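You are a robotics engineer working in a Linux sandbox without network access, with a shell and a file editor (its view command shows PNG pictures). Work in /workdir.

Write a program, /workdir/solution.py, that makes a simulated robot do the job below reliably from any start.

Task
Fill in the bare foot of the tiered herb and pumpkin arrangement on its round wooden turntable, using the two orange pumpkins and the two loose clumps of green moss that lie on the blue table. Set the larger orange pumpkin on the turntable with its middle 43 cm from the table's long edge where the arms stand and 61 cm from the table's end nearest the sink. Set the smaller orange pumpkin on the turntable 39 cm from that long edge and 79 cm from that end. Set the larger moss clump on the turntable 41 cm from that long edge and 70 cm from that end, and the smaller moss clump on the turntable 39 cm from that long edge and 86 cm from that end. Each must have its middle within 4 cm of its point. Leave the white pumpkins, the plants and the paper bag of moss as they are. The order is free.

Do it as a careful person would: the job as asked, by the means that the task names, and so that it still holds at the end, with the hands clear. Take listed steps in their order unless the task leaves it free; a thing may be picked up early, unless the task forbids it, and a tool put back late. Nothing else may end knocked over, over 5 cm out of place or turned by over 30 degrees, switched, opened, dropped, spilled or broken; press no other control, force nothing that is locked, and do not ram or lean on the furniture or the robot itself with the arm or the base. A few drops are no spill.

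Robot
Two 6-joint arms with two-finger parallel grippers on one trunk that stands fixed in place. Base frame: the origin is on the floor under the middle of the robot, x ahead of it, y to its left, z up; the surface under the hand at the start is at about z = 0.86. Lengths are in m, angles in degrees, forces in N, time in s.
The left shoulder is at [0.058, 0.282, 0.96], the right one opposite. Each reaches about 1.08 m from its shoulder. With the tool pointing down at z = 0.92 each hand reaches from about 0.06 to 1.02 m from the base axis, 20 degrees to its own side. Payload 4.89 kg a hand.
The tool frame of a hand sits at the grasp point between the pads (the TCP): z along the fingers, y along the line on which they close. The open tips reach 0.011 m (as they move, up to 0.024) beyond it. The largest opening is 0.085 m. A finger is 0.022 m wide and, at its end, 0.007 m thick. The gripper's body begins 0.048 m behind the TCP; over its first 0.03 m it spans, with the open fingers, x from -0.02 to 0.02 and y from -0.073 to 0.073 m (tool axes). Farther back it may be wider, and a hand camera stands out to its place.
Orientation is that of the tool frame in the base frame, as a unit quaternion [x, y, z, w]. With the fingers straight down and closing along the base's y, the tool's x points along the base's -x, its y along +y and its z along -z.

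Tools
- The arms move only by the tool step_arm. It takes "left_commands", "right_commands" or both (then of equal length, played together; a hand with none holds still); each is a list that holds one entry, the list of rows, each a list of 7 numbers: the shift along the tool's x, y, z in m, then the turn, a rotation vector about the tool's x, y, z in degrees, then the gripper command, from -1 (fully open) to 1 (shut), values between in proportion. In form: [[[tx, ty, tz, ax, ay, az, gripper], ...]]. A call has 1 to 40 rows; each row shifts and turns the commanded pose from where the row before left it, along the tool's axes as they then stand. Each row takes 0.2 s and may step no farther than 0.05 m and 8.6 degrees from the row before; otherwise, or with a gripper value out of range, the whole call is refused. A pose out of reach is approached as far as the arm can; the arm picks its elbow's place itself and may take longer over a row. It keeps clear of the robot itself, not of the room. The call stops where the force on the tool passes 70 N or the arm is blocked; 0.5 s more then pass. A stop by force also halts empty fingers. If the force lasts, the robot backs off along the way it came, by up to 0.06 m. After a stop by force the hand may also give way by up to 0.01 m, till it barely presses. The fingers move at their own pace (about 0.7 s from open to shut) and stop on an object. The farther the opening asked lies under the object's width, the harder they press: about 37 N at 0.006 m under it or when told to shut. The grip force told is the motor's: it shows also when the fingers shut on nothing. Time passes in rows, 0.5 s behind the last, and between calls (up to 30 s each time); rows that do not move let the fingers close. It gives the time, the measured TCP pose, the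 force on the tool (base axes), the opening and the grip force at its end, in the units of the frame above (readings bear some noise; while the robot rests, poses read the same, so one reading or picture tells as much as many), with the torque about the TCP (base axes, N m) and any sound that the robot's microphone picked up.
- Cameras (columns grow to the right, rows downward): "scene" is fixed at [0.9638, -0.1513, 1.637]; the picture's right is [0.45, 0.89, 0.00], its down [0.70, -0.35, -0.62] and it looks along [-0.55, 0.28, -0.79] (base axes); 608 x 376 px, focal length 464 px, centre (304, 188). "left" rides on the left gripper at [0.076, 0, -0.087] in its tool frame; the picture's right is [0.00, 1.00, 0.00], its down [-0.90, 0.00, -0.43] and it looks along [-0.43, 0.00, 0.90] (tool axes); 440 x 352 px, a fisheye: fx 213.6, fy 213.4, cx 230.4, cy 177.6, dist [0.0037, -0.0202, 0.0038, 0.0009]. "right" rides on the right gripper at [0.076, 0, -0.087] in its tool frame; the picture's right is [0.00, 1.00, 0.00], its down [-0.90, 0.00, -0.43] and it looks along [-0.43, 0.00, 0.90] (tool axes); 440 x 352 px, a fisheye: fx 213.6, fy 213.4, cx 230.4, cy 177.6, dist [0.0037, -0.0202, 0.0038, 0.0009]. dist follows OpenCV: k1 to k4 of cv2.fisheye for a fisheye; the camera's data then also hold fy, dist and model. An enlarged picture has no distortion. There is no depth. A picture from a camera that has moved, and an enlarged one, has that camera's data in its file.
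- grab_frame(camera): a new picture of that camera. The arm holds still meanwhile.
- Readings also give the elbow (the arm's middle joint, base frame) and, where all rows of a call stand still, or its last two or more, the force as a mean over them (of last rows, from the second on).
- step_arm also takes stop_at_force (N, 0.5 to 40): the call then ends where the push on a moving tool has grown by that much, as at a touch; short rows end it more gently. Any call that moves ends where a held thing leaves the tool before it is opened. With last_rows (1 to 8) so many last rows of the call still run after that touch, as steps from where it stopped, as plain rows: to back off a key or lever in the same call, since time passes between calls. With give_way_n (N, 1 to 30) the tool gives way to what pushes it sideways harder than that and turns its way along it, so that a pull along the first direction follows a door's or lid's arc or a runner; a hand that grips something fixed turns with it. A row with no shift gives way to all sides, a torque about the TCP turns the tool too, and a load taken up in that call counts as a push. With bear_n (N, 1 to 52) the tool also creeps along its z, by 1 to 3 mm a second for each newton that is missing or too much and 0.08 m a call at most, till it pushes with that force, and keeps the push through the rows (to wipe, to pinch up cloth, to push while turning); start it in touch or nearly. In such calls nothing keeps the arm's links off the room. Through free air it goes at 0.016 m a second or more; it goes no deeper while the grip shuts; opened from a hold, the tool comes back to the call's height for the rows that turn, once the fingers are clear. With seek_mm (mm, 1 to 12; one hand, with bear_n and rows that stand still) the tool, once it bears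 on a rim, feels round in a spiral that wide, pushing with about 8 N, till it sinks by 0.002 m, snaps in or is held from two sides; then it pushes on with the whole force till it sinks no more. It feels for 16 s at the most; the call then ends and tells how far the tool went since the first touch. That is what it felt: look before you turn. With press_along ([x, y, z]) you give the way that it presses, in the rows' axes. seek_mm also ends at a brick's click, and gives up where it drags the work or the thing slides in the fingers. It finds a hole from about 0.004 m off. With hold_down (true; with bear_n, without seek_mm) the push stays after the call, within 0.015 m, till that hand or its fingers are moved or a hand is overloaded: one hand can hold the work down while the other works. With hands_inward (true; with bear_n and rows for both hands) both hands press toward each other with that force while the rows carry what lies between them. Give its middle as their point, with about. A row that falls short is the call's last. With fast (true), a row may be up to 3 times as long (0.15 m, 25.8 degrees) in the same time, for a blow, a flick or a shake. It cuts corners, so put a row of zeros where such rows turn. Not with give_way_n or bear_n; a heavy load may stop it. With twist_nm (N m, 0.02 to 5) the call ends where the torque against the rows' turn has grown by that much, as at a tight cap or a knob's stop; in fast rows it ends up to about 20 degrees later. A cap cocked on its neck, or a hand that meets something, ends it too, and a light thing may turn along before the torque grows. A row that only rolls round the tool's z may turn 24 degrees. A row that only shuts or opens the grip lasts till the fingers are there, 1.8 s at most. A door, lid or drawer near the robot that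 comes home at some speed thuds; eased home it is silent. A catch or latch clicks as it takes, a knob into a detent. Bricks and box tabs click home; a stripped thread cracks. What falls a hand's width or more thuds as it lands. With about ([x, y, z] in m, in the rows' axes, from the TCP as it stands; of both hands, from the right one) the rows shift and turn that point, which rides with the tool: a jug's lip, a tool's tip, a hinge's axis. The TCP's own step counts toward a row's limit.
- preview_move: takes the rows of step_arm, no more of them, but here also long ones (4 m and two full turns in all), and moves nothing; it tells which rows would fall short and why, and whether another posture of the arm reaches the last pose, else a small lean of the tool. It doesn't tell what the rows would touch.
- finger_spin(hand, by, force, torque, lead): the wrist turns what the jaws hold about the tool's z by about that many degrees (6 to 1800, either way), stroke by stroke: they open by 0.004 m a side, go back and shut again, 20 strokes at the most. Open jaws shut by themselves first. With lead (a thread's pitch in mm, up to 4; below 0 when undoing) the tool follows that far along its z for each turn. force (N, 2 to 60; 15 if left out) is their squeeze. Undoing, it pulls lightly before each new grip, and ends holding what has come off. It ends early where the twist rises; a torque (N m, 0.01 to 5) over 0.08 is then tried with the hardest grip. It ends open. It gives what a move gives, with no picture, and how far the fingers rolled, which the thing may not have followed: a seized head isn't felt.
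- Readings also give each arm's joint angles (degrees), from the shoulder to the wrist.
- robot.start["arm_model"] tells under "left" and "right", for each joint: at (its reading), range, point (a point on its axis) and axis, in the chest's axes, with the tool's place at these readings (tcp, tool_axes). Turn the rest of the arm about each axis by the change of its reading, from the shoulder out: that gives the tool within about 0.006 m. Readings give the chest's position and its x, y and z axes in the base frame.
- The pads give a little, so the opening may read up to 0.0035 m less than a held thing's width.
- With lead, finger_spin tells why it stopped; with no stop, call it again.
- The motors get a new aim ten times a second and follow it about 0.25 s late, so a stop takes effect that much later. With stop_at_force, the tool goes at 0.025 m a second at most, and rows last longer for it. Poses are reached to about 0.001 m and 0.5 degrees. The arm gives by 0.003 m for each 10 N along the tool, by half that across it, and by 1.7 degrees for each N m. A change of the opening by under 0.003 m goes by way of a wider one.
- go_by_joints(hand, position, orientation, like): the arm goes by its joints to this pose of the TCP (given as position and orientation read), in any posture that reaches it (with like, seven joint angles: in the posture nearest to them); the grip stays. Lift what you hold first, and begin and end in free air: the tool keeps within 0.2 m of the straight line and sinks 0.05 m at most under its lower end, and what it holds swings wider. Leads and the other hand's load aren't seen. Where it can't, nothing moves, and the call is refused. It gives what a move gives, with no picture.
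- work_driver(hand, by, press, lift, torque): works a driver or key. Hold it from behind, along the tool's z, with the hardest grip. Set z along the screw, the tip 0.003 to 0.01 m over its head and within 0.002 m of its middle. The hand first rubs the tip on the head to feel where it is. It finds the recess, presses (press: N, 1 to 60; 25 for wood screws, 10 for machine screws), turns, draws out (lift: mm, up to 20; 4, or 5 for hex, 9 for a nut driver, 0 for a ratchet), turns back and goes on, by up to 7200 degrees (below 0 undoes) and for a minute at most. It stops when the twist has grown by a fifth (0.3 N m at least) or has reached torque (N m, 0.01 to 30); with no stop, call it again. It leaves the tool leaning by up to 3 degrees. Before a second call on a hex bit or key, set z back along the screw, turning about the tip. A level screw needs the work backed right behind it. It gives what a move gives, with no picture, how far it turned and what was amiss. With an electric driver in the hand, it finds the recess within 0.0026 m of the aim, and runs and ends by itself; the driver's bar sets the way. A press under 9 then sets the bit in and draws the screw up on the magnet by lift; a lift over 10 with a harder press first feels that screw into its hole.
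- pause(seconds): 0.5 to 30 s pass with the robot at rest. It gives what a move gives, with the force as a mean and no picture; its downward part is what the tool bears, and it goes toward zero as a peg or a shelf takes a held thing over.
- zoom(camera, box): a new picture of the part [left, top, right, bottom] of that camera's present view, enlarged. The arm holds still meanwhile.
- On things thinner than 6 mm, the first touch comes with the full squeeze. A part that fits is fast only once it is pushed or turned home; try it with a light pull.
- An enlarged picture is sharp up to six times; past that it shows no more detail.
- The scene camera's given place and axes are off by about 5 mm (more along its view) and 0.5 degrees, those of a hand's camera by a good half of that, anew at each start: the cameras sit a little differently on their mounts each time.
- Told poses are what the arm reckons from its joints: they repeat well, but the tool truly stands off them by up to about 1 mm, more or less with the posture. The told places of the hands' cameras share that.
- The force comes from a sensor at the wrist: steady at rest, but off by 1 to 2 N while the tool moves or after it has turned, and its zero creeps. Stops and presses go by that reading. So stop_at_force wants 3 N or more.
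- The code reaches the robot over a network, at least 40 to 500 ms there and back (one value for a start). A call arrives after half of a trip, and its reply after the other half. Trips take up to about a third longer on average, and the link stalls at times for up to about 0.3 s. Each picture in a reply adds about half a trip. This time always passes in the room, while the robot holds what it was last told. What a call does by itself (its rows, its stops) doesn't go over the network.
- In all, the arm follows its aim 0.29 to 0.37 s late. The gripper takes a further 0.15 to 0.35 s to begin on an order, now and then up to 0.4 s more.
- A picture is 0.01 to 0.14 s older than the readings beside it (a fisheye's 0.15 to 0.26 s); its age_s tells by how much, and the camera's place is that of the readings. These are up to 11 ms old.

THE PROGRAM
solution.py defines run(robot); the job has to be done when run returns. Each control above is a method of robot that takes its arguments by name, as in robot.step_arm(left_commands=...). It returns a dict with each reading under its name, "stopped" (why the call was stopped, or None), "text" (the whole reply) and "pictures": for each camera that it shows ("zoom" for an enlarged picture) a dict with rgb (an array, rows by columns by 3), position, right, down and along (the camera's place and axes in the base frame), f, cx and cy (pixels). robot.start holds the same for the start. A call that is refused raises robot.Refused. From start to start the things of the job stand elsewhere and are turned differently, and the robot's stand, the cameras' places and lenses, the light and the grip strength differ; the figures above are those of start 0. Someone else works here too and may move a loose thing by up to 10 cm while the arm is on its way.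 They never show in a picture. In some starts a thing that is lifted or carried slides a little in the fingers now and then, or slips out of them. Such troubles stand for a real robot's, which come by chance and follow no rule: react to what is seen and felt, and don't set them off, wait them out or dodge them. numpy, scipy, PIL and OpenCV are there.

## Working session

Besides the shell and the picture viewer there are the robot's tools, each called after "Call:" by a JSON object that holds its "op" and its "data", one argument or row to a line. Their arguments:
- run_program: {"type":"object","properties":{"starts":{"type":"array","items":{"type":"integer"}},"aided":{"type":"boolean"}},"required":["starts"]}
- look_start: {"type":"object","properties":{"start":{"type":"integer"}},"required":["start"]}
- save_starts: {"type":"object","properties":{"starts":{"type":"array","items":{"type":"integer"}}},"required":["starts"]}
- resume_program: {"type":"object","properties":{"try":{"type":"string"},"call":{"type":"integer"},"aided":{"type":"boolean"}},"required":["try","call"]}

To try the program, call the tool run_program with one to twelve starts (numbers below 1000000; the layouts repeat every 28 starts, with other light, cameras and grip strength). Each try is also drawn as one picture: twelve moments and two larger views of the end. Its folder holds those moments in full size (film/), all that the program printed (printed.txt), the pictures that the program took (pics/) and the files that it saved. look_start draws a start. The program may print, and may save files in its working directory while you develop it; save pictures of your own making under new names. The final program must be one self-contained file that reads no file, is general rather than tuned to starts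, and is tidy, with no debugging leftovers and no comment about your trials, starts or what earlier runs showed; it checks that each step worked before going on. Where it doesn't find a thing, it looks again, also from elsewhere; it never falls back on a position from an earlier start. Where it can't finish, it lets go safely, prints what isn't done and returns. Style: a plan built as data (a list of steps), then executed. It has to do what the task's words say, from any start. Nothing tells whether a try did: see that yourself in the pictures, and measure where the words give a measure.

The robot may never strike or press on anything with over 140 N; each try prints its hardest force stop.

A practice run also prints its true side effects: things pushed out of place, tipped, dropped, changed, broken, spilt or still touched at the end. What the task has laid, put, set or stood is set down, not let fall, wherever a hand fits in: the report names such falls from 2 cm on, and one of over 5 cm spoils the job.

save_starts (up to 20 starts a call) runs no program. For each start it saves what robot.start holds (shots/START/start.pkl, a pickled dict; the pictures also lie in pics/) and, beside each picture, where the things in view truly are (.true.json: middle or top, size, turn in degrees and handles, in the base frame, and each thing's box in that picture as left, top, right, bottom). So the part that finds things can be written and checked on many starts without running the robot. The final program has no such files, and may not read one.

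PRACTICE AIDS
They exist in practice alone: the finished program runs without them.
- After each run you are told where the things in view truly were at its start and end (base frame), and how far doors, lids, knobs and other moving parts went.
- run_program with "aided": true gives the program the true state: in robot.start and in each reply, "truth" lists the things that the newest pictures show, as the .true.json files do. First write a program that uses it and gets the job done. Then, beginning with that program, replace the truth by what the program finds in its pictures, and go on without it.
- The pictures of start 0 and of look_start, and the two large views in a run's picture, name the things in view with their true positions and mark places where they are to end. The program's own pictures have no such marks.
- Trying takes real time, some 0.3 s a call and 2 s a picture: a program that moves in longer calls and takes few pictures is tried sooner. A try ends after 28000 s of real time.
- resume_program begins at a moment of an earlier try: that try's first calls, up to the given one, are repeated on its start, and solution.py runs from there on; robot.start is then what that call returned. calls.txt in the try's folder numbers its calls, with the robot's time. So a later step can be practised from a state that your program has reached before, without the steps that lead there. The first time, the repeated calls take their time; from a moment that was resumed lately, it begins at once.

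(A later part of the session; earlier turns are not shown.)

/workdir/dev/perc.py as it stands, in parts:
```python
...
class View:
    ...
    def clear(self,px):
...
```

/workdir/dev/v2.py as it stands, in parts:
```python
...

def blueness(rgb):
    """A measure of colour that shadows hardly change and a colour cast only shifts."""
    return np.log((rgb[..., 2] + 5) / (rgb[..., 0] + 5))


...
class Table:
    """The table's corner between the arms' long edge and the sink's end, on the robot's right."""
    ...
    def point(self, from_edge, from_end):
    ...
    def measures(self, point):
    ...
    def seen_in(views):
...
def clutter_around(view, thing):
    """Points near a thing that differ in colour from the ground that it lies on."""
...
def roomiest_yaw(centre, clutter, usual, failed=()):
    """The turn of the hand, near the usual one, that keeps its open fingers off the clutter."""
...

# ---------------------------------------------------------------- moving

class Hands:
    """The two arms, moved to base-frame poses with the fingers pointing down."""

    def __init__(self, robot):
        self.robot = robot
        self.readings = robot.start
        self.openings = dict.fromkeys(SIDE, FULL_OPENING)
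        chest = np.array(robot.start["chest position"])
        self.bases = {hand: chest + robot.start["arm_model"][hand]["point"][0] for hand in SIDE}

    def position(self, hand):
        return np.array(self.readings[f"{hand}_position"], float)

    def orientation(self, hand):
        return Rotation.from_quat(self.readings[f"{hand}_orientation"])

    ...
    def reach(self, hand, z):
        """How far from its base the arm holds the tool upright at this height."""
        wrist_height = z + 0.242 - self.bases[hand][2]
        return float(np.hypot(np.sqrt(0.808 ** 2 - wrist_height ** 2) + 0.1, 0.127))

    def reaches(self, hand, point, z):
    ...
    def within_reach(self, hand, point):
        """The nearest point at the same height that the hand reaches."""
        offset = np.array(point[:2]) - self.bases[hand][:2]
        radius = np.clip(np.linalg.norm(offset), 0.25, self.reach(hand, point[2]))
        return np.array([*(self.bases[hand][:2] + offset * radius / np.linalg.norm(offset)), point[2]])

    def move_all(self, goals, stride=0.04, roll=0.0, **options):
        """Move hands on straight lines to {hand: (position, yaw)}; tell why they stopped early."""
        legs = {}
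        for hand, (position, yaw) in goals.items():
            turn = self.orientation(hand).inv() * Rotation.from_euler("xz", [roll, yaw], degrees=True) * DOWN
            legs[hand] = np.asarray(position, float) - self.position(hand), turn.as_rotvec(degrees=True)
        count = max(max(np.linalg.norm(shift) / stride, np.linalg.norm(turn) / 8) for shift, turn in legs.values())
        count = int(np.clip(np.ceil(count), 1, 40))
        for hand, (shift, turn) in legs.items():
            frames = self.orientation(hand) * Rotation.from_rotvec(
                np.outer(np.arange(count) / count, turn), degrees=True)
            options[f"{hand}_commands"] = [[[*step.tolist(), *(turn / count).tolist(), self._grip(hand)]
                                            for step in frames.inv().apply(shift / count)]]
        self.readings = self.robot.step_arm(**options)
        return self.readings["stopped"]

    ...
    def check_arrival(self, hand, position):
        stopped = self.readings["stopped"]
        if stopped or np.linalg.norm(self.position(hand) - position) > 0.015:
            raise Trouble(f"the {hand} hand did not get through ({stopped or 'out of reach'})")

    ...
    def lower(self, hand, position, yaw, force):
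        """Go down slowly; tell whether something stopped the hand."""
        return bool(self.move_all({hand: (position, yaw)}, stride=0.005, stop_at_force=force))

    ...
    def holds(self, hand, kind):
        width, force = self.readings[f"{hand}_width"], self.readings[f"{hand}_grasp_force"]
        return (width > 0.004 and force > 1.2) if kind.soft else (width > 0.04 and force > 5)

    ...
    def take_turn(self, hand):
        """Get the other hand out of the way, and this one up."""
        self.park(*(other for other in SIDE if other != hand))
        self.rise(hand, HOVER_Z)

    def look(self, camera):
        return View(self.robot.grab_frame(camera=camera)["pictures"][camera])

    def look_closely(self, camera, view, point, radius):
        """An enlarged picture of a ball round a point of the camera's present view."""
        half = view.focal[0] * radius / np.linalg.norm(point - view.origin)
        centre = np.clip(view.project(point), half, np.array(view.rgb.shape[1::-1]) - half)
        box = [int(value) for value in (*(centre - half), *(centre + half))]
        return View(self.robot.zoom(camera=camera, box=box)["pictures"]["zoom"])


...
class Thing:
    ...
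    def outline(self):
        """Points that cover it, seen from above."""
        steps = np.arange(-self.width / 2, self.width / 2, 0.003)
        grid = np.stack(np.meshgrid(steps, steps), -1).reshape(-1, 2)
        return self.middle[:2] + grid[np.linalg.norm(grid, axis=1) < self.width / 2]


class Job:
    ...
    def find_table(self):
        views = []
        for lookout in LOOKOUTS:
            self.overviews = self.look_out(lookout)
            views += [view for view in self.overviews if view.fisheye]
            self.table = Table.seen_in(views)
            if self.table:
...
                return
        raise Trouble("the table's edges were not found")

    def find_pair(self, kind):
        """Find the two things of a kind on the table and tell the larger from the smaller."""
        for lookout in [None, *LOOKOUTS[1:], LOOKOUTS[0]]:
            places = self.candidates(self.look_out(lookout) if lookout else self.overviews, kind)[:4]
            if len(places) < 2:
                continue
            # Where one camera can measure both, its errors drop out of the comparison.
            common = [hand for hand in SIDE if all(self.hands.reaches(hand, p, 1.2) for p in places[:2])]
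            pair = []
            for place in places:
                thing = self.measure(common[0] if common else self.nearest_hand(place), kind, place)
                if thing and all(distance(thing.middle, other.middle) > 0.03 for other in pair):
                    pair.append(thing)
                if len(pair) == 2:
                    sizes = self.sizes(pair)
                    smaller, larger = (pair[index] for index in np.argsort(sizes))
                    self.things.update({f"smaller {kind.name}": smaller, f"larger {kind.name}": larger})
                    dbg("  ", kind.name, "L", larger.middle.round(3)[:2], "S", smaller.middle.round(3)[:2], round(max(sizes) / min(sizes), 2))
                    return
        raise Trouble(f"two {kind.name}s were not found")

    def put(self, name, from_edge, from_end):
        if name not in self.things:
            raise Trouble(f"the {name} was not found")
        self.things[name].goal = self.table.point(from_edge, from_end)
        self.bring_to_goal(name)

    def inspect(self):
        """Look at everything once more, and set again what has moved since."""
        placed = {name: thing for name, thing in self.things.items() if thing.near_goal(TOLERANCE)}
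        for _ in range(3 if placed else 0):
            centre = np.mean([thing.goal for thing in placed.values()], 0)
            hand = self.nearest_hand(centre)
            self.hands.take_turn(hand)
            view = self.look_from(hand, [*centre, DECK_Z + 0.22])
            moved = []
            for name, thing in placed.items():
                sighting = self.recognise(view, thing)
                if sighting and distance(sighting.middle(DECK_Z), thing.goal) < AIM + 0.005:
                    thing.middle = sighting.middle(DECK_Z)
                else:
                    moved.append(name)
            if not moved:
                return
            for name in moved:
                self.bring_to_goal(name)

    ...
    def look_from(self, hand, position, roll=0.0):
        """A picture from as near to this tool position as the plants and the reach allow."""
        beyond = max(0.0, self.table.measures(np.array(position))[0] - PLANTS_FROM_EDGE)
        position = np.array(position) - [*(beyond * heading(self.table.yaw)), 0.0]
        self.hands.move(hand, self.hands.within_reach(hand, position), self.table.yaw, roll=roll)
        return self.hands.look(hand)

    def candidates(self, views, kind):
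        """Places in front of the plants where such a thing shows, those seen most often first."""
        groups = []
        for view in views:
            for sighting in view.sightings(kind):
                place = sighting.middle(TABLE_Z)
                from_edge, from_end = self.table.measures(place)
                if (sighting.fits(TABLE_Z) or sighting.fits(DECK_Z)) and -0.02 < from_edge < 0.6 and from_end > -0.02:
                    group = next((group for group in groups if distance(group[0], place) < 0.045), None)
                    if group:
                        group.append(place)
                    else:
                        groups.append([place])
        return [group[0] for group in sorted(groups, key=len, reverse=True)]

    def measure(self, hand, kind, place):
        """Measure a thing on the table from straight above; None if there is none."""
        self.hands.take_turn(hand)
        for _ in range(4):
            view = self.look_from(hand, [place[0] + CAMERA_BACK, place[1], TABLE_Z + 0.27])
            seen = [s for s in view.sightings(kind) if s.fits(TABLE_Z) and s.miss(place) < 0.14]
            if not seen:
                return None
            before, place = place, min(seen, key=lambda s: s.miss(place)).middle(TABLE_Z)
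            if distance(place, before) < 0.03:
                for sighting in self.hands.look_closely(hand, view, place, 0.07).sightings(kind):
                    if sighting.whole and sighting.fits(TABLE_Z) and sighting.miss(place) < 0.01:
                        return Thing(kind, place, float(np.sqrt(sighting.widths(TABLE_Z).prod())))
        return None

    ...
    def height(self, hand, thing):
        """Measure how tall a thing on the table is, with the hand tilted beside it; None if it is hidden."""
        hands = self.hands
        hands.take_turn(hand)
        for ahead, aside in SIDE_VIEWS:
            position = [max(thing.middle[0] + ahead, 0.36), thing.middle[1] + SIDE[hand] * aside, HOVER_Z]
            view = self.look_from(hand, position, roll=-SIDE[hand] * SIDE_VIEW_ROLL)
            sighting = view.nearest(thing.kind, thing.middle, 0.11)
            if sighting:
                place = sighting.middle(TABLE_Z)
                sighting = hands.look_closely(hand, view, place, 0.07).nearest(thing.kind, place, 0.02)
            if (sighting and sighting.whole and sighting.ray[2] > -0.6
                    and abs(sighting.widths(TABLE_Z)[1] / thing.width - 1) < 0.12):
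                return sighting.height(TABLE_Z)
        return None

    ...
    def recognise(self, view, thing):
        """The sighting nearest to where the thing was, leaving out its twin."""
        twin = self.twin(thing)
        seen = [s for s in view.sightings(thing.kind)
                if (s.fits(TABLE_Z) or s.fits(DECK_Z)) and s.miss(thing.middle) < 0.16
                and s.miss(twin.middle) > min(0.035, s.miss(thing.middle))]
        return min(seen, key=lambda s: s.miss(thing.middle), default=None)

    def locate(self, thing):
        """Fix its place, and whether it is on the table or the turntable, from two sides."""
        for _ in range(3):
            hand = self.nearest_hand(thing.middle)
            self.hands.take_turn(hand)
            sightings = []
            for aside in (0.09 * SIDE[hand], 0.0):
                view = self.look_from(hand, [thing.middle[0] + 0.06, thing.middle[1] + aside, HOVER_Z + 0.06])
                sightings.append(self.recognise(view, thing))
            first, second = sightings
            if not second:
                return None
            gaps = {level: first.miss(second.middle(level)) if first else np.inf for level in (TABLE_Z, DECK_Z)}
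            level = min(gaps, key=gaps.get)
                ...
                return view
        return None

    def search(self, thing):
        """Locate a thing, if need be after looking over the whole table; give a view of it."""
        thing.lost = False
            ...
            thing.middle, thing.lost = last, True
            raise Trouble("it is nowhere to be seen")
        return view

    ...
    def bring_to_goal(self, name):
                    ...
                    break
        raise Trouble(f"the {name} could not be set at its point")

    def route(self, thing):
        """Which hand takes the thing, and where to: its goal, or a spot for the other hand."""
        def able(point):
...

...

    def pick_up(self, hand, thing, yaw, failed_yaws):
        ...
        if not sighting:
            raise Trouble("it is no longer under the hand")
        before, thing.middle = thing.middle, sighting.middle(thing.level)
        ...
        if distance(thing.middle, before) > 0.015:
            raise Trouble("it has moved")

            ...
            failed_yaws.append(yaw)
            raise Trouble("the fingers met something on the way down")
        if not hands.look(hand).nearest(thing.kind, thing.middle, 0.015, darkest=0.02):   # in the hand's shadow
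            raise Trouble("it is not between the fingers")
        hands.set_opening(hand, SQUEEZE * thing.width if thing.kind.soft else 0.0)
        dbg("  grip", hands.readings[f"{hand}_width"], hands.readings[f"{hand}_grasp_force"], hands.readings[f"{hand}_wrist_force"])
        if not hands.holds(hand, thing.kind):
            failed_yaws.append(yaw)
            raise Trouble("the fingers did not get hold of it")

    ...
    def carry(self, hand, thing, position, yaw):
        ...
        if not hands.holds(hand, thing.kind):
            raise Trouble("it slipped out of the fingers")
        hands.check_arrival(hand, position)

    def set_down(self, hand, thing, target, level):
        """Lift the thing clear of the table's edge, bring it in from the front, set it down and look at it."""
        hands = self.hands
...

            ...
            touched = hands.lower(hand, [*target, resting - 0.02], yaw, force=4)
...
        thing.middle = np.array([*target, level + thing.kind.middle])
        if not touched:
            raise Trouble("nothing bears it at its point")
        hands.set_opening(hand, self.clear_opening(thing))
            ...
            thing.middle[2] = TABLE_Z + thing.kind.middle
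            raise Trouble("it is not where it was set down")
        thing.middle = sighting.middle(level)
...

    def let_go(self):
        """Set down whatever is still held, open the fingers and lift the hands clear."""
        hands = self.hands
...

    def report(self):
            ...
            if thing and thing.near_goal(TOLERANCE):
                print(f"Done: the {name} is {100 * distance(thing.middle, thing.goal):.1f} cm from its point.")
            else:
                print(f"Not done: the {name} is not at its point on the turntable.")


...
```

View /workdir/v.png

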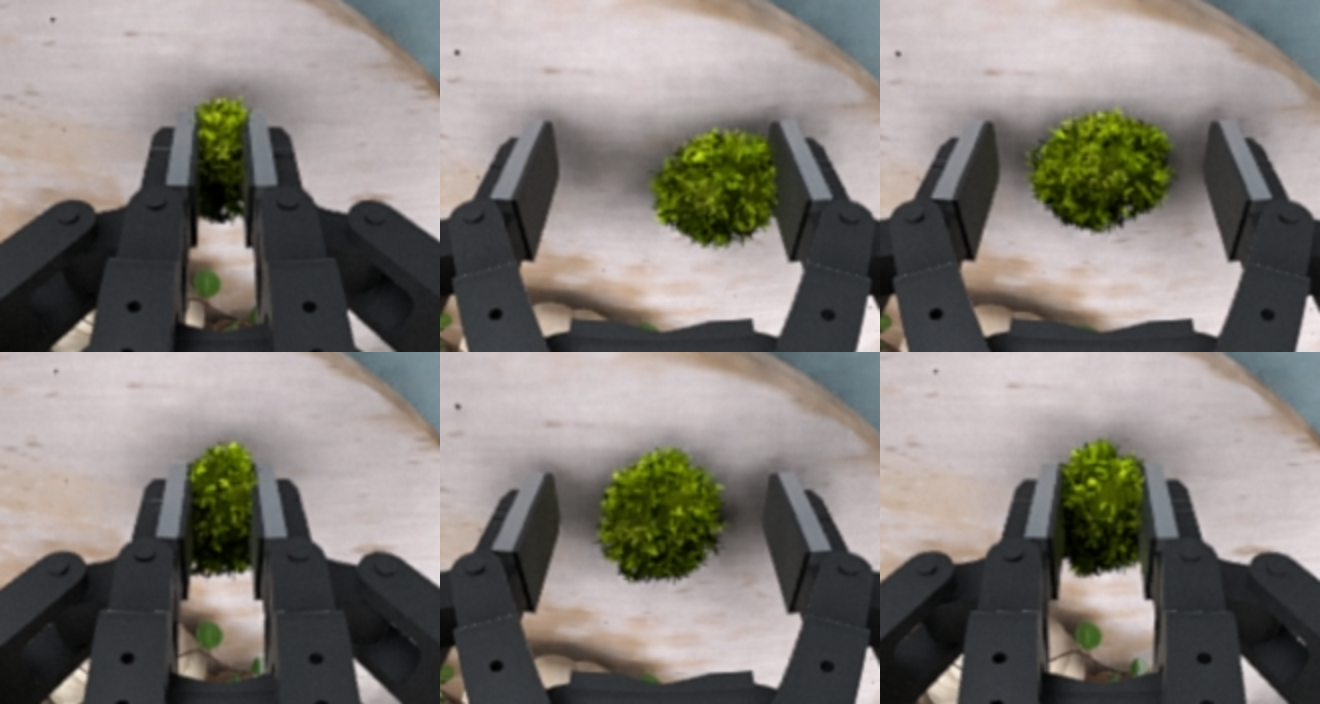

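```bash
cd /workdir; cat > dev/v3.py <<'E'
"""Set two orange pumpkins and two moss clumps on the bare foot of the turntable.

The table's edges and the four things are found with the hand cameras. Each thing is
looked at again just before it is gripped, set down by touch and checked where it lies.
"""
from dataclasses import dataclass

import cv2
import numpy as np
from scipy.spatial.transform import Rotation

# ---------------------------------------------------------------- the room and the robot

TABLE_Z = 0.86
DECK_Z = TABLE_Z + 0.05        # top of the turntable
HOVER_Z = DECK_Z + 0.10        # an empty hand passes over all loose things
CARRY_GAP = 0.03               # between a carried thing and the turntable
PLANTS_FROM_EDGE = 0.40        # looking hands stay this near to the table's long edge

SIDE = {"left": 1.0, "right": -1.0}
FULL_OPENING = 0.085
CAMERA_BACK = 0.076            # the hand camera rides this far behind the fingers
DOWN = Rotation.from_quat([0.0, 1.0, 0.0, 0.0])
PARKED = (0.33, 0.60, 1.15)    # y toward the hand's own side
LOOKOUTS = [                   # where both hands look from, until all is found
    {"left": (0.38, 0.36, 1.20), "right": (0.38, -0.36, 1.20)},
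    {"left": (0.52, 0.55, 1.22), "right": (0.50, -0.08, 1.22)},
    {"left": (0.48, 0.10, 1.22), "right": (0.50, -0.55, 1.22)},
    {"left": (0.30, 0.22, 1.28), "right": (0.28, -0.62, 1.28)},
]
SIDE_VIEWS = [(0.05, 0.30), (-0.05, 0.38), (0.12, 0.28)]   # ahead of a thing and beside it
SIDE_VIEW_ROLL = 35.0

DIM, SHADED = 0.08, 0.02       # least brightness of a thing in the open and under the hand

ATTEMPTS = 6                   # for each thing
AIM = 0.02                     # a thing farther than this from its point is set again
TOLERANCE = 0.04


@dataclass(frozen=True)
class Kind:
    """How a sort of thing looks and how it is held."""
    name: str
    hue: tuple          # degrees
    saturation: float   # least median saturation
    width: tuple        # least and greatest
    middle: float       # height of its middle over its foot
    grip: float         # height of the TCP over its foot; the fingertips just clear the ground
    squeeze: float      # the opening asked for, as a share of its width

    @property
    def soft(self):
        return self.squeeze > 0


PUMPKIN = Kind("orange pumpkin", (8, 40), 0.69, (0.055, 0.092), middle=0.026, grip=0.022, squeeze=0.0)
MOSS = Kind("moss clump", (48, 90), 0.78, (0.022, 0.068), middle=0.013, grip=0.027, squeeze=0.42)

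# The low moss goes first, so that no pumpkin stands in the fingers' way.
PLAN = [
    {"do": "find_table"},
    {"do": "find_pair", "kind": PUMPKIN},
    {"do": "find_pair", "kind": MOSS},
    {"do": "put", "name": "larger moss clump", "from_edge": 0.41, "from_end": 0.70},
    {"do": "put", "name": "smaller moss clump", "from_edge": 0.39, "from_end": 0.86},
    {"do": "put", "name": "larger orange pumpkin", "from_edge": 0.43, "from_end": 0.61},
    {"do": "put", "name": "smaller orange pumpkin", "from_edge": 0.39, "from_end": 0.79},
    {"do": "inspect"},
]


def dbg(*a):
    print(*a, file=open("dbg.txt", "a"))


class Trouble(Exception):
    """A step did not work."""


def distance(a, b):
    """Distance of two points seen from above."""
    return float(np.hypot(a[0] - b[0], a[1] - b[1]))


def heading(degrees):
    return np.array([np.cos(np.radians(degrees)), np.sin(np.radians(degrees))])


# ---------------------------------------------------------------- seeing

@dataclass
class Sighting:
    """A blob of a thing's colour: the ray through its middle and the angles that it spans."""
    kind: Kind
    origin: np.ndarray
    ray: np.ndarray
    spans: np.ndarray   # short and long
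    whole: bool

    def range(self, level):
        return (level + self.kind.middle - self.origin[2]) / self.ray[2]

    def middle(self, level):
        return self.origin + self.ray * self.range(level)

    def widths(self, level):
        return self.spans * self.range(level)

    def height(self, level):
        """The height of a squat, round thing that is seen from the side."""
        short, long = self.widths(level)
        return float(np.sqrt(abs(short ** 2 - (long * self.ray[2]) ** 2) / (1 - self.ray[2] ** 2)))

    def miss(self, point):
        return float(np.linalg.norm(np.cross(point - self.origin, self.ray)))

    def fits(self, *levels):
        return any(self.kind.width[0] < self.widths(level)[1] < self.kind.width[1] for level in levels)


class View:
    """A picture with its camera's geometry."""

    def __init__(self, picture):
        self.rgb = np.ascontiguousarray(picture["rgb"], dtype=np.uint8)
        smooth = cv2.GaussianBlur(self.rgb.astype(np.float32) / 255, (0, 0), 0.7)
        self.hue, self.saturation, self.value = cv2.split(cv2.cvtColor(smooth, cv2.COLOR_RGB2HSV))
        self.origin = np.array(picture["position"], float)
        self.axes = np.array([picture["right"], picture["down"], picture["along"]], float)
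        self.focal = np.array([picture["f"], picture.get("fy", picture["f"])], float)
        self.centre = np.array([picture["cx"], picture["cy"]], float)
        self.fisheye = picture.get("model") == "fisheye"
        self.angles = np.linspace(0.0, 1.45, 600)
        if self.fisheye:
            self.radii = self.angles * np.polyval([*picture["dist"][::-1], 1.0], self.angles ** 2)
        else:
            self.radii = np.tan(self.angles)

    def project(self, points):
        local = (np.asarray(points, float) - self.origin) @ self.axes.T
        off = np.maximum(np.hypot(local[..., 0], local[..., 1]), 1e-9)
        radius = np.interp(np.arctan2(off, local[..., 2]), self.angles, self.radii)
        return local[..., :2] * (radius / off)[..., None] * self.focal + self.centre

    def rays(self, pixels):
        flat = (np.asarray(pixels, float) - self.centre) / self.focal
        radius = np.maximum(np.hypot(flat[..., 0], flat[..., 1]), 1e-9)
        angle = np.interp(radius, self.radii, self.angles)
        side = flat * (np.sin(angle) / radius)[..., None]
        return np.concatenate([side, np.cos(angle)[..., None]], -1) @ self.axes

    def shows(self, pixels):
        """Which pixels lie in the picture, inside the lens's circle and above the fingers."""
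        size = np.array(self.rgb.shape[1::-1])
        inside = np.all((pixels >= 1) & (pixels <= size - 2), -1)
        if self.fisheye:
            flat = (pixels - self.centre) / self.focal
            inside &= (np.linalg.norm(flat, axis=-1) < 1.02) & (flat[..., 1] < 0.12)
        return inside

    def top_view(self, xs, ys, z):
        """The colours on a level grid, and which of its cells the picture shows."""
        grid = np.stack([*np.meshgrid(xs, ys, indexing="ij"), np.full((len(xs), len(ys)), z)], -1)
        pixels = self.project(grid).astype(np.float32)
        rgb = cv2.remap(self.rgb, pixels[..., 0], pixels[..., 1], cv2.INTER_LINEAR)
        return cv2.GaussianBlur(rgb.astype(np.float32), (0, 0), 1.0), self.shows(pixels)

    def coloured(self, kind, darkest):
        return (self.hue > kind.hue[0]) & (self.hue < kind.hue[1]) & (self.saturation > 0.62) & (self.value > darkest)

    def bleached(self):
        """Where sunlight turns a smooth orange skin pale yellow."""
        palest = np.interp(self.hue, (30, 45), (0.5, 0.3))
        return (self.value > 0.9) & (self.hue > 20) & (self.hue < 58) & (self.saturation > palest)

    def share(self, kind, points):
        """The share of these points, close to the camera, that have a kind's colour."""
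        columns, rows = np.round(self.project(points)).astype(int).T
        return float(self.coloured(kind, SHADED)[rows, columns].mean())

    def sightings(self, kind, darkest=DIM):
        """The compact, strongly coloured blobs that could be things of this kind."""
        coloured = self.coloured(kind, darkest)
        mask = (coloured | self.bleached() if kind is PUMPKIN else coloured).astype(np.uint8)
        for operation in (cv2.MORPH_CLOSE, cv2.MORPH_OPEN):
            mask = cv2.morphologyEx(mask, operation, np.ones((3, 3), np.uint8))
        found = []
        for contour in cv2.findContours(mask, cv2.RETR_EXTERNAL, cv2.CHAIN_APPROX_NONE)[0]:
            hull = cv2.convexHull(contour)
            if cv2.contourArea(contour) < max(30.0, 0.8 * cv2.contourArea(hull)):
                continue
            inside = cv2.drawContours(np.zeros_like(mask), [contour], -1, 1, -1) > 0
            if coloured[inside].mean() < 0.25 or np.median(self.saturation[inside & coloured]) < kind.saturation:
                continue
            sighting = self._sighting(kind, hull[:, 0].astype(float))
            if sighting.ray[2] < -0.3 and sighting.spans[0] > 0.5 * sighting.spans[1]:
                found.append(sighting)
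        return [sighting for sighting in found if sighting.fits(TABLE_Z, DECK_Z)]

    def nearest(self, kind, point, limit, darkest=DIM):
        """The sighting that lies nearest to a point, if any is near it."""
        seen = [sighting for sighting in self.sightings(kind, darkest) if sighting.miss(point) < limit]
        return min(seen, key=lambda sighting: sighting.miss(point), default=None)

    def _sighting(self, kind, outline):
        """Fit an ellipse to an outline as it looks when it is faced squarely."""
        outward = outline - outline.mean(0)
        rays = self.rays(outline + 0.5 * outward / np.linalg.norm(outward, axis=1, keepdims=True))
        axis = rays.mean(0) / np.linalg.norm(rays.mean(0))
        first = np.cross(axis, self.axes[1])
        first /= np.linalg.norm(first)
        plane = np.array([first, np.cross(axis, first)])
        scale = 1000.0
        m = cv2.moments((scale * rays @ plane.T / (rays @ axis)[:, None]).astype(np.float32))
        ray = axis + np.array([m["m10"], m["m01"]]) / m["m00"] / scale @ plane
        spread = np.array([[m["mu20"], m["mu11"]], [m["mu11"], m["mu02"]]]) / m["m00"]
        spans = 4 * np.sqrt(np.abs(np.linalg.eigvalsh(spread))) / scale
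        return Sighting(kind, self.origin, ray / np.linalg.norm(ray), spans, bool(self.shows(outline).all()))


E
python3 - <<'E'
s=open('/workdir/dev/v2.py').read()
body=s[s.index('def blueness(rgb):'):s.index('# ---------------------------------------------------------------- moving\n')]
open('/workdir/dev/v3.py','a').write(body)
E
cat >> dev/v3.py <<'E'
# ---------------------------------------------------------------- moving

class Hands:
    """The two arms, moved to base-frame poses with the fingers pointing down."""

    def __init__(self, robot):
        self.robot = robot
        self.readings = robot.start
        self.openings = dict.fromkeys(SIDE, FULL_OPENING)
        chest = np.array(robot.start["chest position"])
        self.bases = {hand: chest + robot.start["arm_model"][hand]["point"][0] for hand in SIDE}

    def position(self, hand):
        return np.array(self.readings[f"{hand}_position"], float)

    def orientation(self, hand):
        return Rotation.from_quat(self.readings[f"{hand}_orientation"])

    def yaw(self, hand):
        return float((self.orientation(hand) * DOWN.inv()).as_euler("xyz", degrees=True)[2])

    def nearest_first(self, point):
        return sorted(SIDE, key=lambda hand: distance(point, self.bases[hand]))

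    def reach(self, hand, z):
        """How far from its base the arm holds the tool upright at this height."""
        wrist_height = z + 0.242 - self.bases[hand][2]
        return float(np.hypot(np.sqrt(0.808 ** 2 - wrist_height ** 2) + 0.1, 0.127))

    def reaching(self, point, z):
        """The hands that reach over a point at this height, the nearer one first."""
        return [hand for hand in self.nearest_first(point)
                if 0.245 < distance(point, self.bases[hand]) < self.reach(hand, z)]

    def within_reach(self, hand, point):
        """The nearest point at the same height that the hand reaches."""
        offset = np.array(point[:2]) - self.bases[hand][:2]
        radius = np.clip(np.linalg.norm(offset), 0.25, self.reach(hand, point[2]))
        return np.array([*(self.bases[hand][:2] + offset * radius / np.linalg.norm(offset)), point[2]])

    def move_all(self, goals, stride=0.04, roll=0.0, **options):
        """Move hands on straight lines to {hand: (position, yaw)}; tell why they stopped early."""
        legs = {}
        for hand, (position, yaw) in goals.items():
            turn = self.orientation(hand).inv() * Rotation.from_euler("xz", [roll, yaw], degrees=True) * DOWN
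            legs[hand] = np.asarray(position, float) - self.position(hand), turn.as_rotvec(degrees=True)
        count = max(max(np.linalg.norm(shift) / stride, np.linalg.norm(turn) / 8) for shift, turn in legs.values())
        count = int(np.clip(np.ceil(count), 1, 40))
        for hand, (shift, turn) in legs.items():
            frames = self.orientation(hand) * Rotation.from_rotvec(
                np.outer(np.arange(count) / count, turn), degrees=True)
            options[f"{hand}_commands"] = [[[*step.tolist(), *(turn / count).tolist(), self._grip(hand)]
                                            for step in frames.inv().apply(shift / count)]]
        self.readings = self.robot.step_arm(**options)
        return self.readings["stopped"]

    def move(self, hand, position, yaw, roll=0.0):
        self.move_all({hand: (position, yaw)}, roll=roll)
        self.check_arrival(hand, position)

    def check_arrival(self, hand, position):
        stopped = self.readings["stopped"]
        if stopped or np.linalg.norm(self.position(hand) - position) > 0.015:
            raise Trouble(f"the {hand} hand did not get through ({stopped or 'out of reach'})")

    def rise(self, hand, z):
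        here = self.position(hand)
        if here[2] < z - 0.005:
            self.move_all({hand: (self.within_reach(hand, [*here[:2], z]), self.yaw(hand))})

    def lower(self, hand, position, yaw, force):
        """Go down slowly; tell whether something stopped the hand."""
        return bool(self.move_all({hand: (position, yaw)}, stride=0.005, stop_at_force=force))

    def set_opening(self, hand, opening):
        self.openings[hand] = opening
        self.readings = self.robot.step_arm(**{f"{hand}_commands": [[[0.0] * 6 + [self._grip(hand)]]]})

    def _grip(self, hand):
        return float(np.clip(1 - 2 * self.openings[hand] / FULL_OPENING, -1, 1))

    def presses(self, hand, width):
        """Whether the fingers press on something at least this wide."""
        return self.readings[f"{hand}_width"] > width and self.readings[f"{hand}_grasp_force"] > 5

    def holds(self, hand, kind):
        """A firm thing is felt. A soft one hardly presses back, so it is looked for between the pads."""
        if not kind.soft:
            return self.presses(hand, kind.width[0])
        gap = [[x, y, kind.grip - kind.middle + 0.004]
               for x in np.linspace(-0.012, 0.012, 13) for y in (-0.003, 0.0, 0.003)]
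        share = self.look(hand).share(kind, self.position(hand) + self.orientation(hand).apply(gap))
        dbg("  share", round(share, 2))
        return share > 0.3

    def park(self, *hands):
        goals = {hand: (np.array(PARKED) * [1, SIDE[hand], 1], 0.0) for hand in hands}
        if any(np.linalg.norm(self.position(hand) - goals[hand][0]) > 0.02 for hand in hands):
            for hand in hands:
                self.rise(hand, HOVER_Z)
            self.move_all(goals)

    def take_turn(self, hand):
        """Get the other hand out of the way, and this one up."""
        self.park(*(other for other in SIDE if other != hand))
        self.rise(hand, HOVER_Z)

    def let_go(self):
        """Set down whatever is still held, open the fingers and lift the hands clear."""
        for hand in SIDE:
            if self.openings[hand] < MOSS.width[1] / 2 and (self.presses(hand, 0.004) or self.holds(hand, MOSS)):
                self.lower(hand, [*self.position(hand)[:2], TABLE_Z + 0.015], self.yaw(hand), force=4)
                self.set_opening(hand, FULL_OPENING)
            self.rise(hand, HOVER_Z)
            if self.openings[hand] < FULL_OPENING:
                self.set_opening(hand, FULL_OPENING)

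    def look(self, camera):
        return View(self.robot.grab_frame(camera=camera)["pictures"][camera])

    def look_closely(self, camera, view, point, radius):
        """An enlarged picture of a ball round a point of the camera's present view."""
        half = view.focal[0] * radius / np.linalg.norm(point - view.origin)
        centre = np.clip(view.project(point), half, np.array(view.rgb.shape[1::-1]) - half)
        box = [int(value) for value in (*(centre - half), *(centre + half))]
        return View(self.robot.zoom(camera=camera, box=box)["pictures"]["zoom"])


# ---------------------------------------------------------------- the job

@dataclass(eq=False)
class Thing:
    kind: Kind
    middle: np.ndarray          # where it was last seen
    width: float
    goal: np.ndarray = None
    lost: bool = False

    @property
    def level(self):
        return self.middle[2] - self.kind.middle

    @property
    def clear_opening(self):
        return min(FULL_OPENING, self.width + 0.025)

    @property
    def carry_z(self):
        return DECK_Z + CARRY_GAP + self.kind.grip

    def near_goal(self, limit):
        on_deck = abs(self.level - DECK_Z) < 0.01
        return self.goal is not None and not self.lost and on_deck and distance(self.middle, self.goal) < limit

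    def outline(self):
        """Points that cover it, seen from above."""
        steps = np.arange(-self.width / 2, self.width / 2, 0.003)
        grid = np.stack(np.meshgrid(steps, steps), -1).reshape(-1, 2)
        return self.middle[:2] + grid[np.linalg.norm(grid, axis=1) < self.width / 2]


class Job:
    def __init__(self, robot):
        self.hands = Hands(robot)
        self.setbacks = (Trouble, robot.Refused)
        self.table = None
        self.things = {}
        self.overviews = []

    # ------------------------------------------------------------ steps of the plan

    def find_table(self):
        views = []
        for lookout in LOOKOUTS:
            self.overviews = self.look_out(lookout)
            views += [view for view in self.overviews if view.fisheye]
            self.table = Table.seen_in(views)
            if self.table:
                dbg("  table", self.table.corner.round(3), round(self.table.yaw, 1))
                return
        raise Trouble("the table's edges were not found")

    def find_pair(self, kind):
        """Find the two things of a kind on the table and tell the larger from the smaller."""
        for lookout in [None, *LOOKOUTS[1:], LOOKOUTS[0]]:
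            places = self.candidates(self.look_out(lookout) if lookout else self.overviews, kind)[:4]
            if len(places) < 2:
                continue
            # Where one camera can measure both, its errors drop out of the comparison.
            common = [hand for hand in self.hands.reaching(places[0], 1.2)
                      if hand in self.hands.reaching(places[1], 1.2)]
            pair = []
            for place in places:
                thing = self.measure((common or self.hands.nearest_first(place))[0], kind, place)
                if thing and all(distance(thing.middle, other.middle) > 0.03 for other in pair):
                    pair.append(thing)
                if len(pair) == 2:
                    smaller, larger = (pair[index] for index in np.argsort(self.sizes(pair)))
                    self.things.update({f"smaller {kind.name}": smaller, f"larger {kind.name}": larger})
                    dbg("  ", kind.name, "L", larger.middle.round(3)[:2], "S", smaller.middle.round(3)[:2])
                    return
        raise Trouble(f"two {kind.name}s were not found")

    def put(self, name, from_edge, from_end):
        if name not in self.things:
            raise Trouble(f"the {name} was not found")
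        self.things[name].goal = self.table.point(from_edge, from_end)
        if not self.bring_to_goal(name):
            raise Trouble(f"the {name} could not be set at its point")

    def inspect(self):
        """Look at everything once more, and set again what has moved since."""
        for _ in range(3):
            placed = {name: thing for name, thing in self.things.items() if thing.near_goal(TOLERANCE)}
            if not placed:
                return
            centre = np.mean([thing.goal for thing in placed.values()], 0)
            hand = self.hands.nearest_first(centre)[0]
            self.hands.take_turn(hand)
            view = self.look_from(hand, [*centre, DECK_Z + 0.22])
            moved = []
            for name, thing in placed.items():
                sighting = self.recognise(view, thing)
                if sighting and distance(sighting.middle(DECK_Z), thing.goal) < AIM + 0.005:
                    thing.middle = sighting.middle(DECK_Z)
                else:
                    moved.append(name)
            dbg("  inspect", moved)
            if not moved:
                return
            for name in moved:
                self.bring_to_goal(name)

    # ------------------------------------------------------------ finding things

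    def look_out(self, lookout):
        for hand in SIDE:
            self.hands.rise(hand, HOVER_Z)
        self.hands.move_all({hand: (position, 0.0) for hand, position in lookout.items()})
        return [self.hands.look(camera) for camera in (*SIDE, "scene")]

    def look_from(self, hand, position, roll=0.0):
        """A picture from as near to this tool position as the plants and the reach allow."""
        beyond = max(0.0, self.table.measures(np.array(position))[0] - PLANTS_FROM_EDGE)
        position = np.array(position) - [*(beyond * heading(self.table.yaw)), 0.0]
        self.hands.move(hand, self.hands.within_reach(hand, position), self.table.yaw, roll)
        return self.hands.look(hand)

    def candidates(self, views, kind):
        """Places in front of the plants where such a thing shows, those seen most often first."""
        groups = []
        for place in (sighting.middle(TABLE_Z) for view in views for sighting in view.sightings(kind)):
            from_edge, from_end = self.table.measures(place)
            if -0.02 < from_edge < 0.6 and from_end > -0.02:
                group = next((group for group in groups if distance(group[0], place) < 0.045), None)
                if group:
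                    group.append(place)
                else:
                    groups.append([place])
        return [group[0] for group in sorted(groups, key=len, reverse=True)]

    def measure(self, hand, kind, place):
        """Measure a thing on the table from straight above; None if there is none."""
        self.hands.take_turn(hand)
        for _ in range(4):
            view = self.look_from(hand, [place[0] + CAMERA_BACK, place[1], TABLE_Z + 0.27])
            sighting = view.nearest(kind, place, 0.14)
            if not sighting:
                return None
            before, place = place, sighting.middle(TABLE_Z)
            if distance(place, before) < 0.03:
                sighting = self.hands.look_closely(hand, view, place, 0.07).nearest(kind, place, 0.01)
                if sighting and sighting.whole and sighting.fits(TABLE_Z):
                    return Thing(kind, place, float(np.sqrt(sighting.widths(TABLE_Z).prod())))
        return None

    def sizes(self, pair):
        """Numbers to rank two things by. Two that are about as wide are also compared from the side."""
        widths = np.array([thing.width for thing in pair])
        if widths.max() < 1.12 * widths.min():
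            for hand in self.hands.nearest_first((pair[0].middle + pair[1].middle) / 2):
                heights = [self.height(hand, thing) for thing in pair]
                dbg("  heights", hand, heights, widths.round(4))
                if all(heights):
                    return widths ** 2 * heights
        return widths

    def height(self, hand, thing):
        """Measure how tall a thing on the table is, with the hand tilted beside it; None if it is hidden."""
        self.hands.take_turn(hand)
        for ahead, aside in SIDE_VIEWS:
            position = [max(thing.middle[0] + ahead, 0.36), thing.middle[1] + SIDE[hand] * aside, HOVER_Z]
            view = self.look_from(hand, position, roll=-SIDE[hand] * SIDE_VIEW_ROLL)
            sighting = view.nearest(thing.kind, thing.middle, 0.04)
            if sighting:
                place = sighting.middle(TABLE_Z)
                sighting = self.hands.look_closely(hand, view, place, 0.07).nearest(thing.kind, place, 0.02)
            if (sighting and sighting.whole and sighting.ray[2] > -0.6
                    and abs(sighting.widths(TABLE_Z)[1] / thing.width - 1) < 0.12):
                return sighting.height(TABLE_Z)
        return None

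    def twin(self, thing):
        return next(other for other in self.things.values() if other.kind is thing.kind and other is not thing)

    def recognise(self, view, thing):
        """The sighting nearest to where the thing was, leaving out its twin."""
        twin = self.twin(thing)
        seen = [s for s in view.sightings(thing.kind)
                if s.miss(thing.middle) < 0.16 and s.miss(twin.middle) > min(0.035, s.miss(thing.middle))]
        return min(seen, key=lambda s: s.miss(thing.middle), default=None)

    def locate(self, thing):
        """Fix its place, and whether it is on the table or the turntable, from two sides."""
        for _ in range(3):
            hand = self.hands.nearest_first(thing.middle)[0]
            self.hands.take_turn(hand)
            sightings = []
            for aside in (0.09 * SIDE[hand], 0.0):
                view = self.look_from(hand, [thing.middle[0] + 0.06, thing.middle[1] + aside, HOVER_Z + 0.06])
                sightings.append(self.recognise(view, thing))
            first, second = sightings
            if not second:
                return None
            gaps = {level: first.miss(second.middle(level)) if first else np.inf for level in (TABLE_Z, DECK_Z)}
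            level = min(gaps, key=gaps.get)
            before, thing.middle = thing.middle, second.middle(level)
            dbg("  locate", hand, thing.middle.round(4), {k: round(v, 4) for k, v in gaps.items()}, second.widths(level).round(4))
            if gaps[level] < 0.008 and distance(thing.middle, before) < 0.04:
                return view
        return None

    def search(self, thing):
        """Locate a thing, if need be after looking over the whole table; give a view of it."""
        thing.lost = False
        last, view = thing.middle, self.locate(thing)
        if view:
            return view
        for lookout in LOOKOUTS:
            places = [place for place in self.candidates(self.look_out(lookout), thing.kind)
                      if distance(place, self.twin(thing).middle) > 0.06]
            for place in sorted(places, key=lambda place: distance(place, last))[:2]:
                thing.middle = place
                view = self.locate(thing)
                if view:
                    return view
        thing.middle, thing.lost = last, True
        raise Trouble("it is nowhere to be seen")

    # ------------------------------------------------------------ moving things

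    def bring_to_goal(self, name):
        """Move a thing to its goal, beginning anew after a setback; tell whether it got there."""
        thing = self.things[name]
        failed_yaws = []
        for _ in range(ATTEMPTS):
            try:
                view = self.search(thing)
                if not thing.near_goal(AIM):
                    hand, target, level = self.route(thing)
                    yaw = roomiest_yaw(thing.middle, clutter_around(view, thing), self.table.yaw, failed_yaws)
                    dbg(" ", name, hand, "yaw", round(yaw), "t", self.hands.readings["time_s"])
                    self.pick_up(hand, thing, yaw, failed_yaws)
                    self.set_down(hand, thing, target, level)
                if thing.near_goal(AIM):
                    break
            except self.setbacks as setback:
                print(f"The {name}: {setback}.")
                self.hands.let_go()
                if thing.lost:
                    break
        return thing.near_goal(TOLERANCE)

    def route(self, thing):
        """Which hand takes the thing, and where to: its goal, or a spot for the other hand."""
        takers, setters = (self.hands.reaching(point, thing.carry_z) for point in (thing.middle, thing.goal))
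        for hand in takers:
            if hand in setters:
                return hand, thing.goal, DECK_Z
        spots = [self.table.point(from_edge, from_end)
                 for from_edge in (0.12, 0.2) for from_end in np.arange(0.3, 1.0, 0.04)]
        spots = [spot for spot in spots if len(self.hands.reaching(spot, thing.carry_z)) == 2]
        if not (takers and setters and spots):
            raise Trouble("it or its point is out of reach")
        others = [other.middle for other in self.things.values() if other is not thing]
        return takers[0], max(spots, key=lambda spot: min(distance(spot, other) for other in others)), TABLE_Z

    def pick_up(self, hand, thing, yaw, failed_yaws):
        hands = self.hands
        hands.take_turn(hand)
        hands.move(hand, hands.within_reach(hand, [*thing.middle[:2], HOVER_Z]), yaw)
        hands.set_opening(hand, thing.clear_opening)
        hands.move(hand, [*thing.middle[:2], thing.level + 0.085], yaw)
        sighting = self.recognise(hands.look(hand), thing)
        if not sighting:
            raise Trouble("it is no longer under the hand")
        before, thing.middle = thing.middle, sighting.middle(thing.level)
        dbg("  hover", thing.middle.round(4))
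        if distance(thing.middle, before) > 0.015:
            raise Trouble("it has moved")

        grip = np.array([*thing.middle[:2], thing.level + thing.kind.grip])
        hands.move(hand, [*grip[:2], thing.level + 0.075], yaw)
        if hands.lower(hand, grip, yaw, force=6) and hands.position(hand)[2] > grip[2] + 0.008:
            failed_yaws.append(yaw)
            raise Trouble("the fingers met something on the way down")
        if not hands.look(hand).nearest(thing.kind, thing.middle, 0.015, SHADED):
            raise Trouble("it is not between the fingers")
        hands.set_opening(hand, thing.kind.squeeze * thing.width)
        dbg("  grip", hands.position(hand)[2], hands.readings[f"{hand}_width"], hands.readings[f"{hand}_grasp_force"], hands.readings[f"{hand}_wrist_force"])
        if not hands.holds(hand, thing.kind):
            failed_yaws.append(yaw)
            raise Trouble("the fingers did not get hold of it")

    def carry(self, hand, thing, point, yaw):
        """Move a held thing over a point, keeping track of where it would land."""
        hands = self.hands
        position = [*point, thing.carry_z]
        hands.move_all({hand: (position, yaw)}, stride=0.025)
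        thing.middle = np.array([*hands.position(hand)[:2], TABLE_Z + thing.kind.middle])
        dbg("  carry", hands.position(hand).round(3), hands.readings[f"{hand}_width"], hands.readings[f"{hand}_grasp_force"], hands.readings["time_s"], hands.readings["stopped"])
        if not hands.holds(hand, thing.kind):
            raise Trouble("it slipped out of the fingers")
        hands.check_arrival(hand, position)

    def set_down(self, hand, thing, target, level):
        """Lift the thing clear of the table's edge, bring it in from the front, set it down and look at it."""
        hands = self.hands
        inward = heading(self.table.yaw)
        tall = [other.outline() for other in self.things.values() if other is not thing and not other.kind.soft]
        yaw = roomiest_yaw(target, np.vstack([np.zeros((0, 2)), *tall]), self.table.yaw)
        margin = np.clip(0.09 - self.table.measures(thing.middle)[0], 0.0, 0.04)
        self.carry(hand, thing, hands.position(hand)[:2] + margin * inward, hands.yaw(hand))
        if level == DECK_Z:
            self.carry(hand, thing, target - 0.11 * inward, yaw)
        self.carry(hand, thing, target, yaw)

        resting = level + thing.kind.grip
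        touched = hands.lower(hand, [*target, resting - 0.02], yaw, force=4)
        dbg("  touch", round(hands.position(hand)[2] - resting, 4), hands.readings[f"{hand}_width"], hands.readings[f"{hand}_grasp_force"], hands.readings[f"{hand}_wrist_force"])
        if touched and hands.position(hand)[2] > resting + 0.008 and hands.holds(hand, thing.kind):
            touched = hands.lower(hand, [*target, resting - 0.02], yaw, force=4)
            dbg("  touch again", hands.position(hand), hands.readings["stopped"])
        if not touched:
            raise Trouble("nothing bears it at its point")
        hands.set_opening(hand, thing.clear_opening)
        hands.rise(hand, HOVER_Z + 0.02)
        thing.middle = np.array([*target, level + thing.kind.middle])
        sighting = self.recognise(hands.look(hand), thing)
        if not sighting:
            thing.middle[2] = TABLE_Z + thing.kind.middle
            raise Trouble("it is not where it was set down")
        thing.middle = sighting.middle(level)
        dbg("  placed", thing.middle.round(4), (thing.middle[:2] - target).round(4), sighting.widths(level).round(4))

    # ------------------------------------------------------------ running the plan

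    def execute(self, plan):
        for step in plan:
            try:
                getattr(self, step["do"])(**{key: value for key, value in step.items() if key != "do"})
            except self.setbacks as setback:
                print(f"Step '{step['do']}' failed: {setback}.")
                self.hands.let_go()
                if self.table is None:
                    break
        self.hands.park(*SIDE)

    def report(self, plan):
        for name in (step["name"] for step in plan if step["do"] == "put"):
            thing = self.things.get(name)
            if thing and thing.near_goal(TOLERANCE):
                print(f"Done: the {name} is {100 * distance(thing.middle, thing.goal):.1f} cm from its point.")
            else:
                print(f"Not done: the {name} is not at its point on the turntable.")


def run(robot):
    job = Job(robot)
    try:
        job.execute(PLAN)
    except robot.Refused as refusal:
        print(f"The robot refused to move: {refusal}")
    job.report(PLAN)
E
cp dev/v3.py solution.py; python3 -c "import solution"; python3 -m pyflakes solution.py 2>&1 | head
```

```text
python3.13: No module named pyflakes
```

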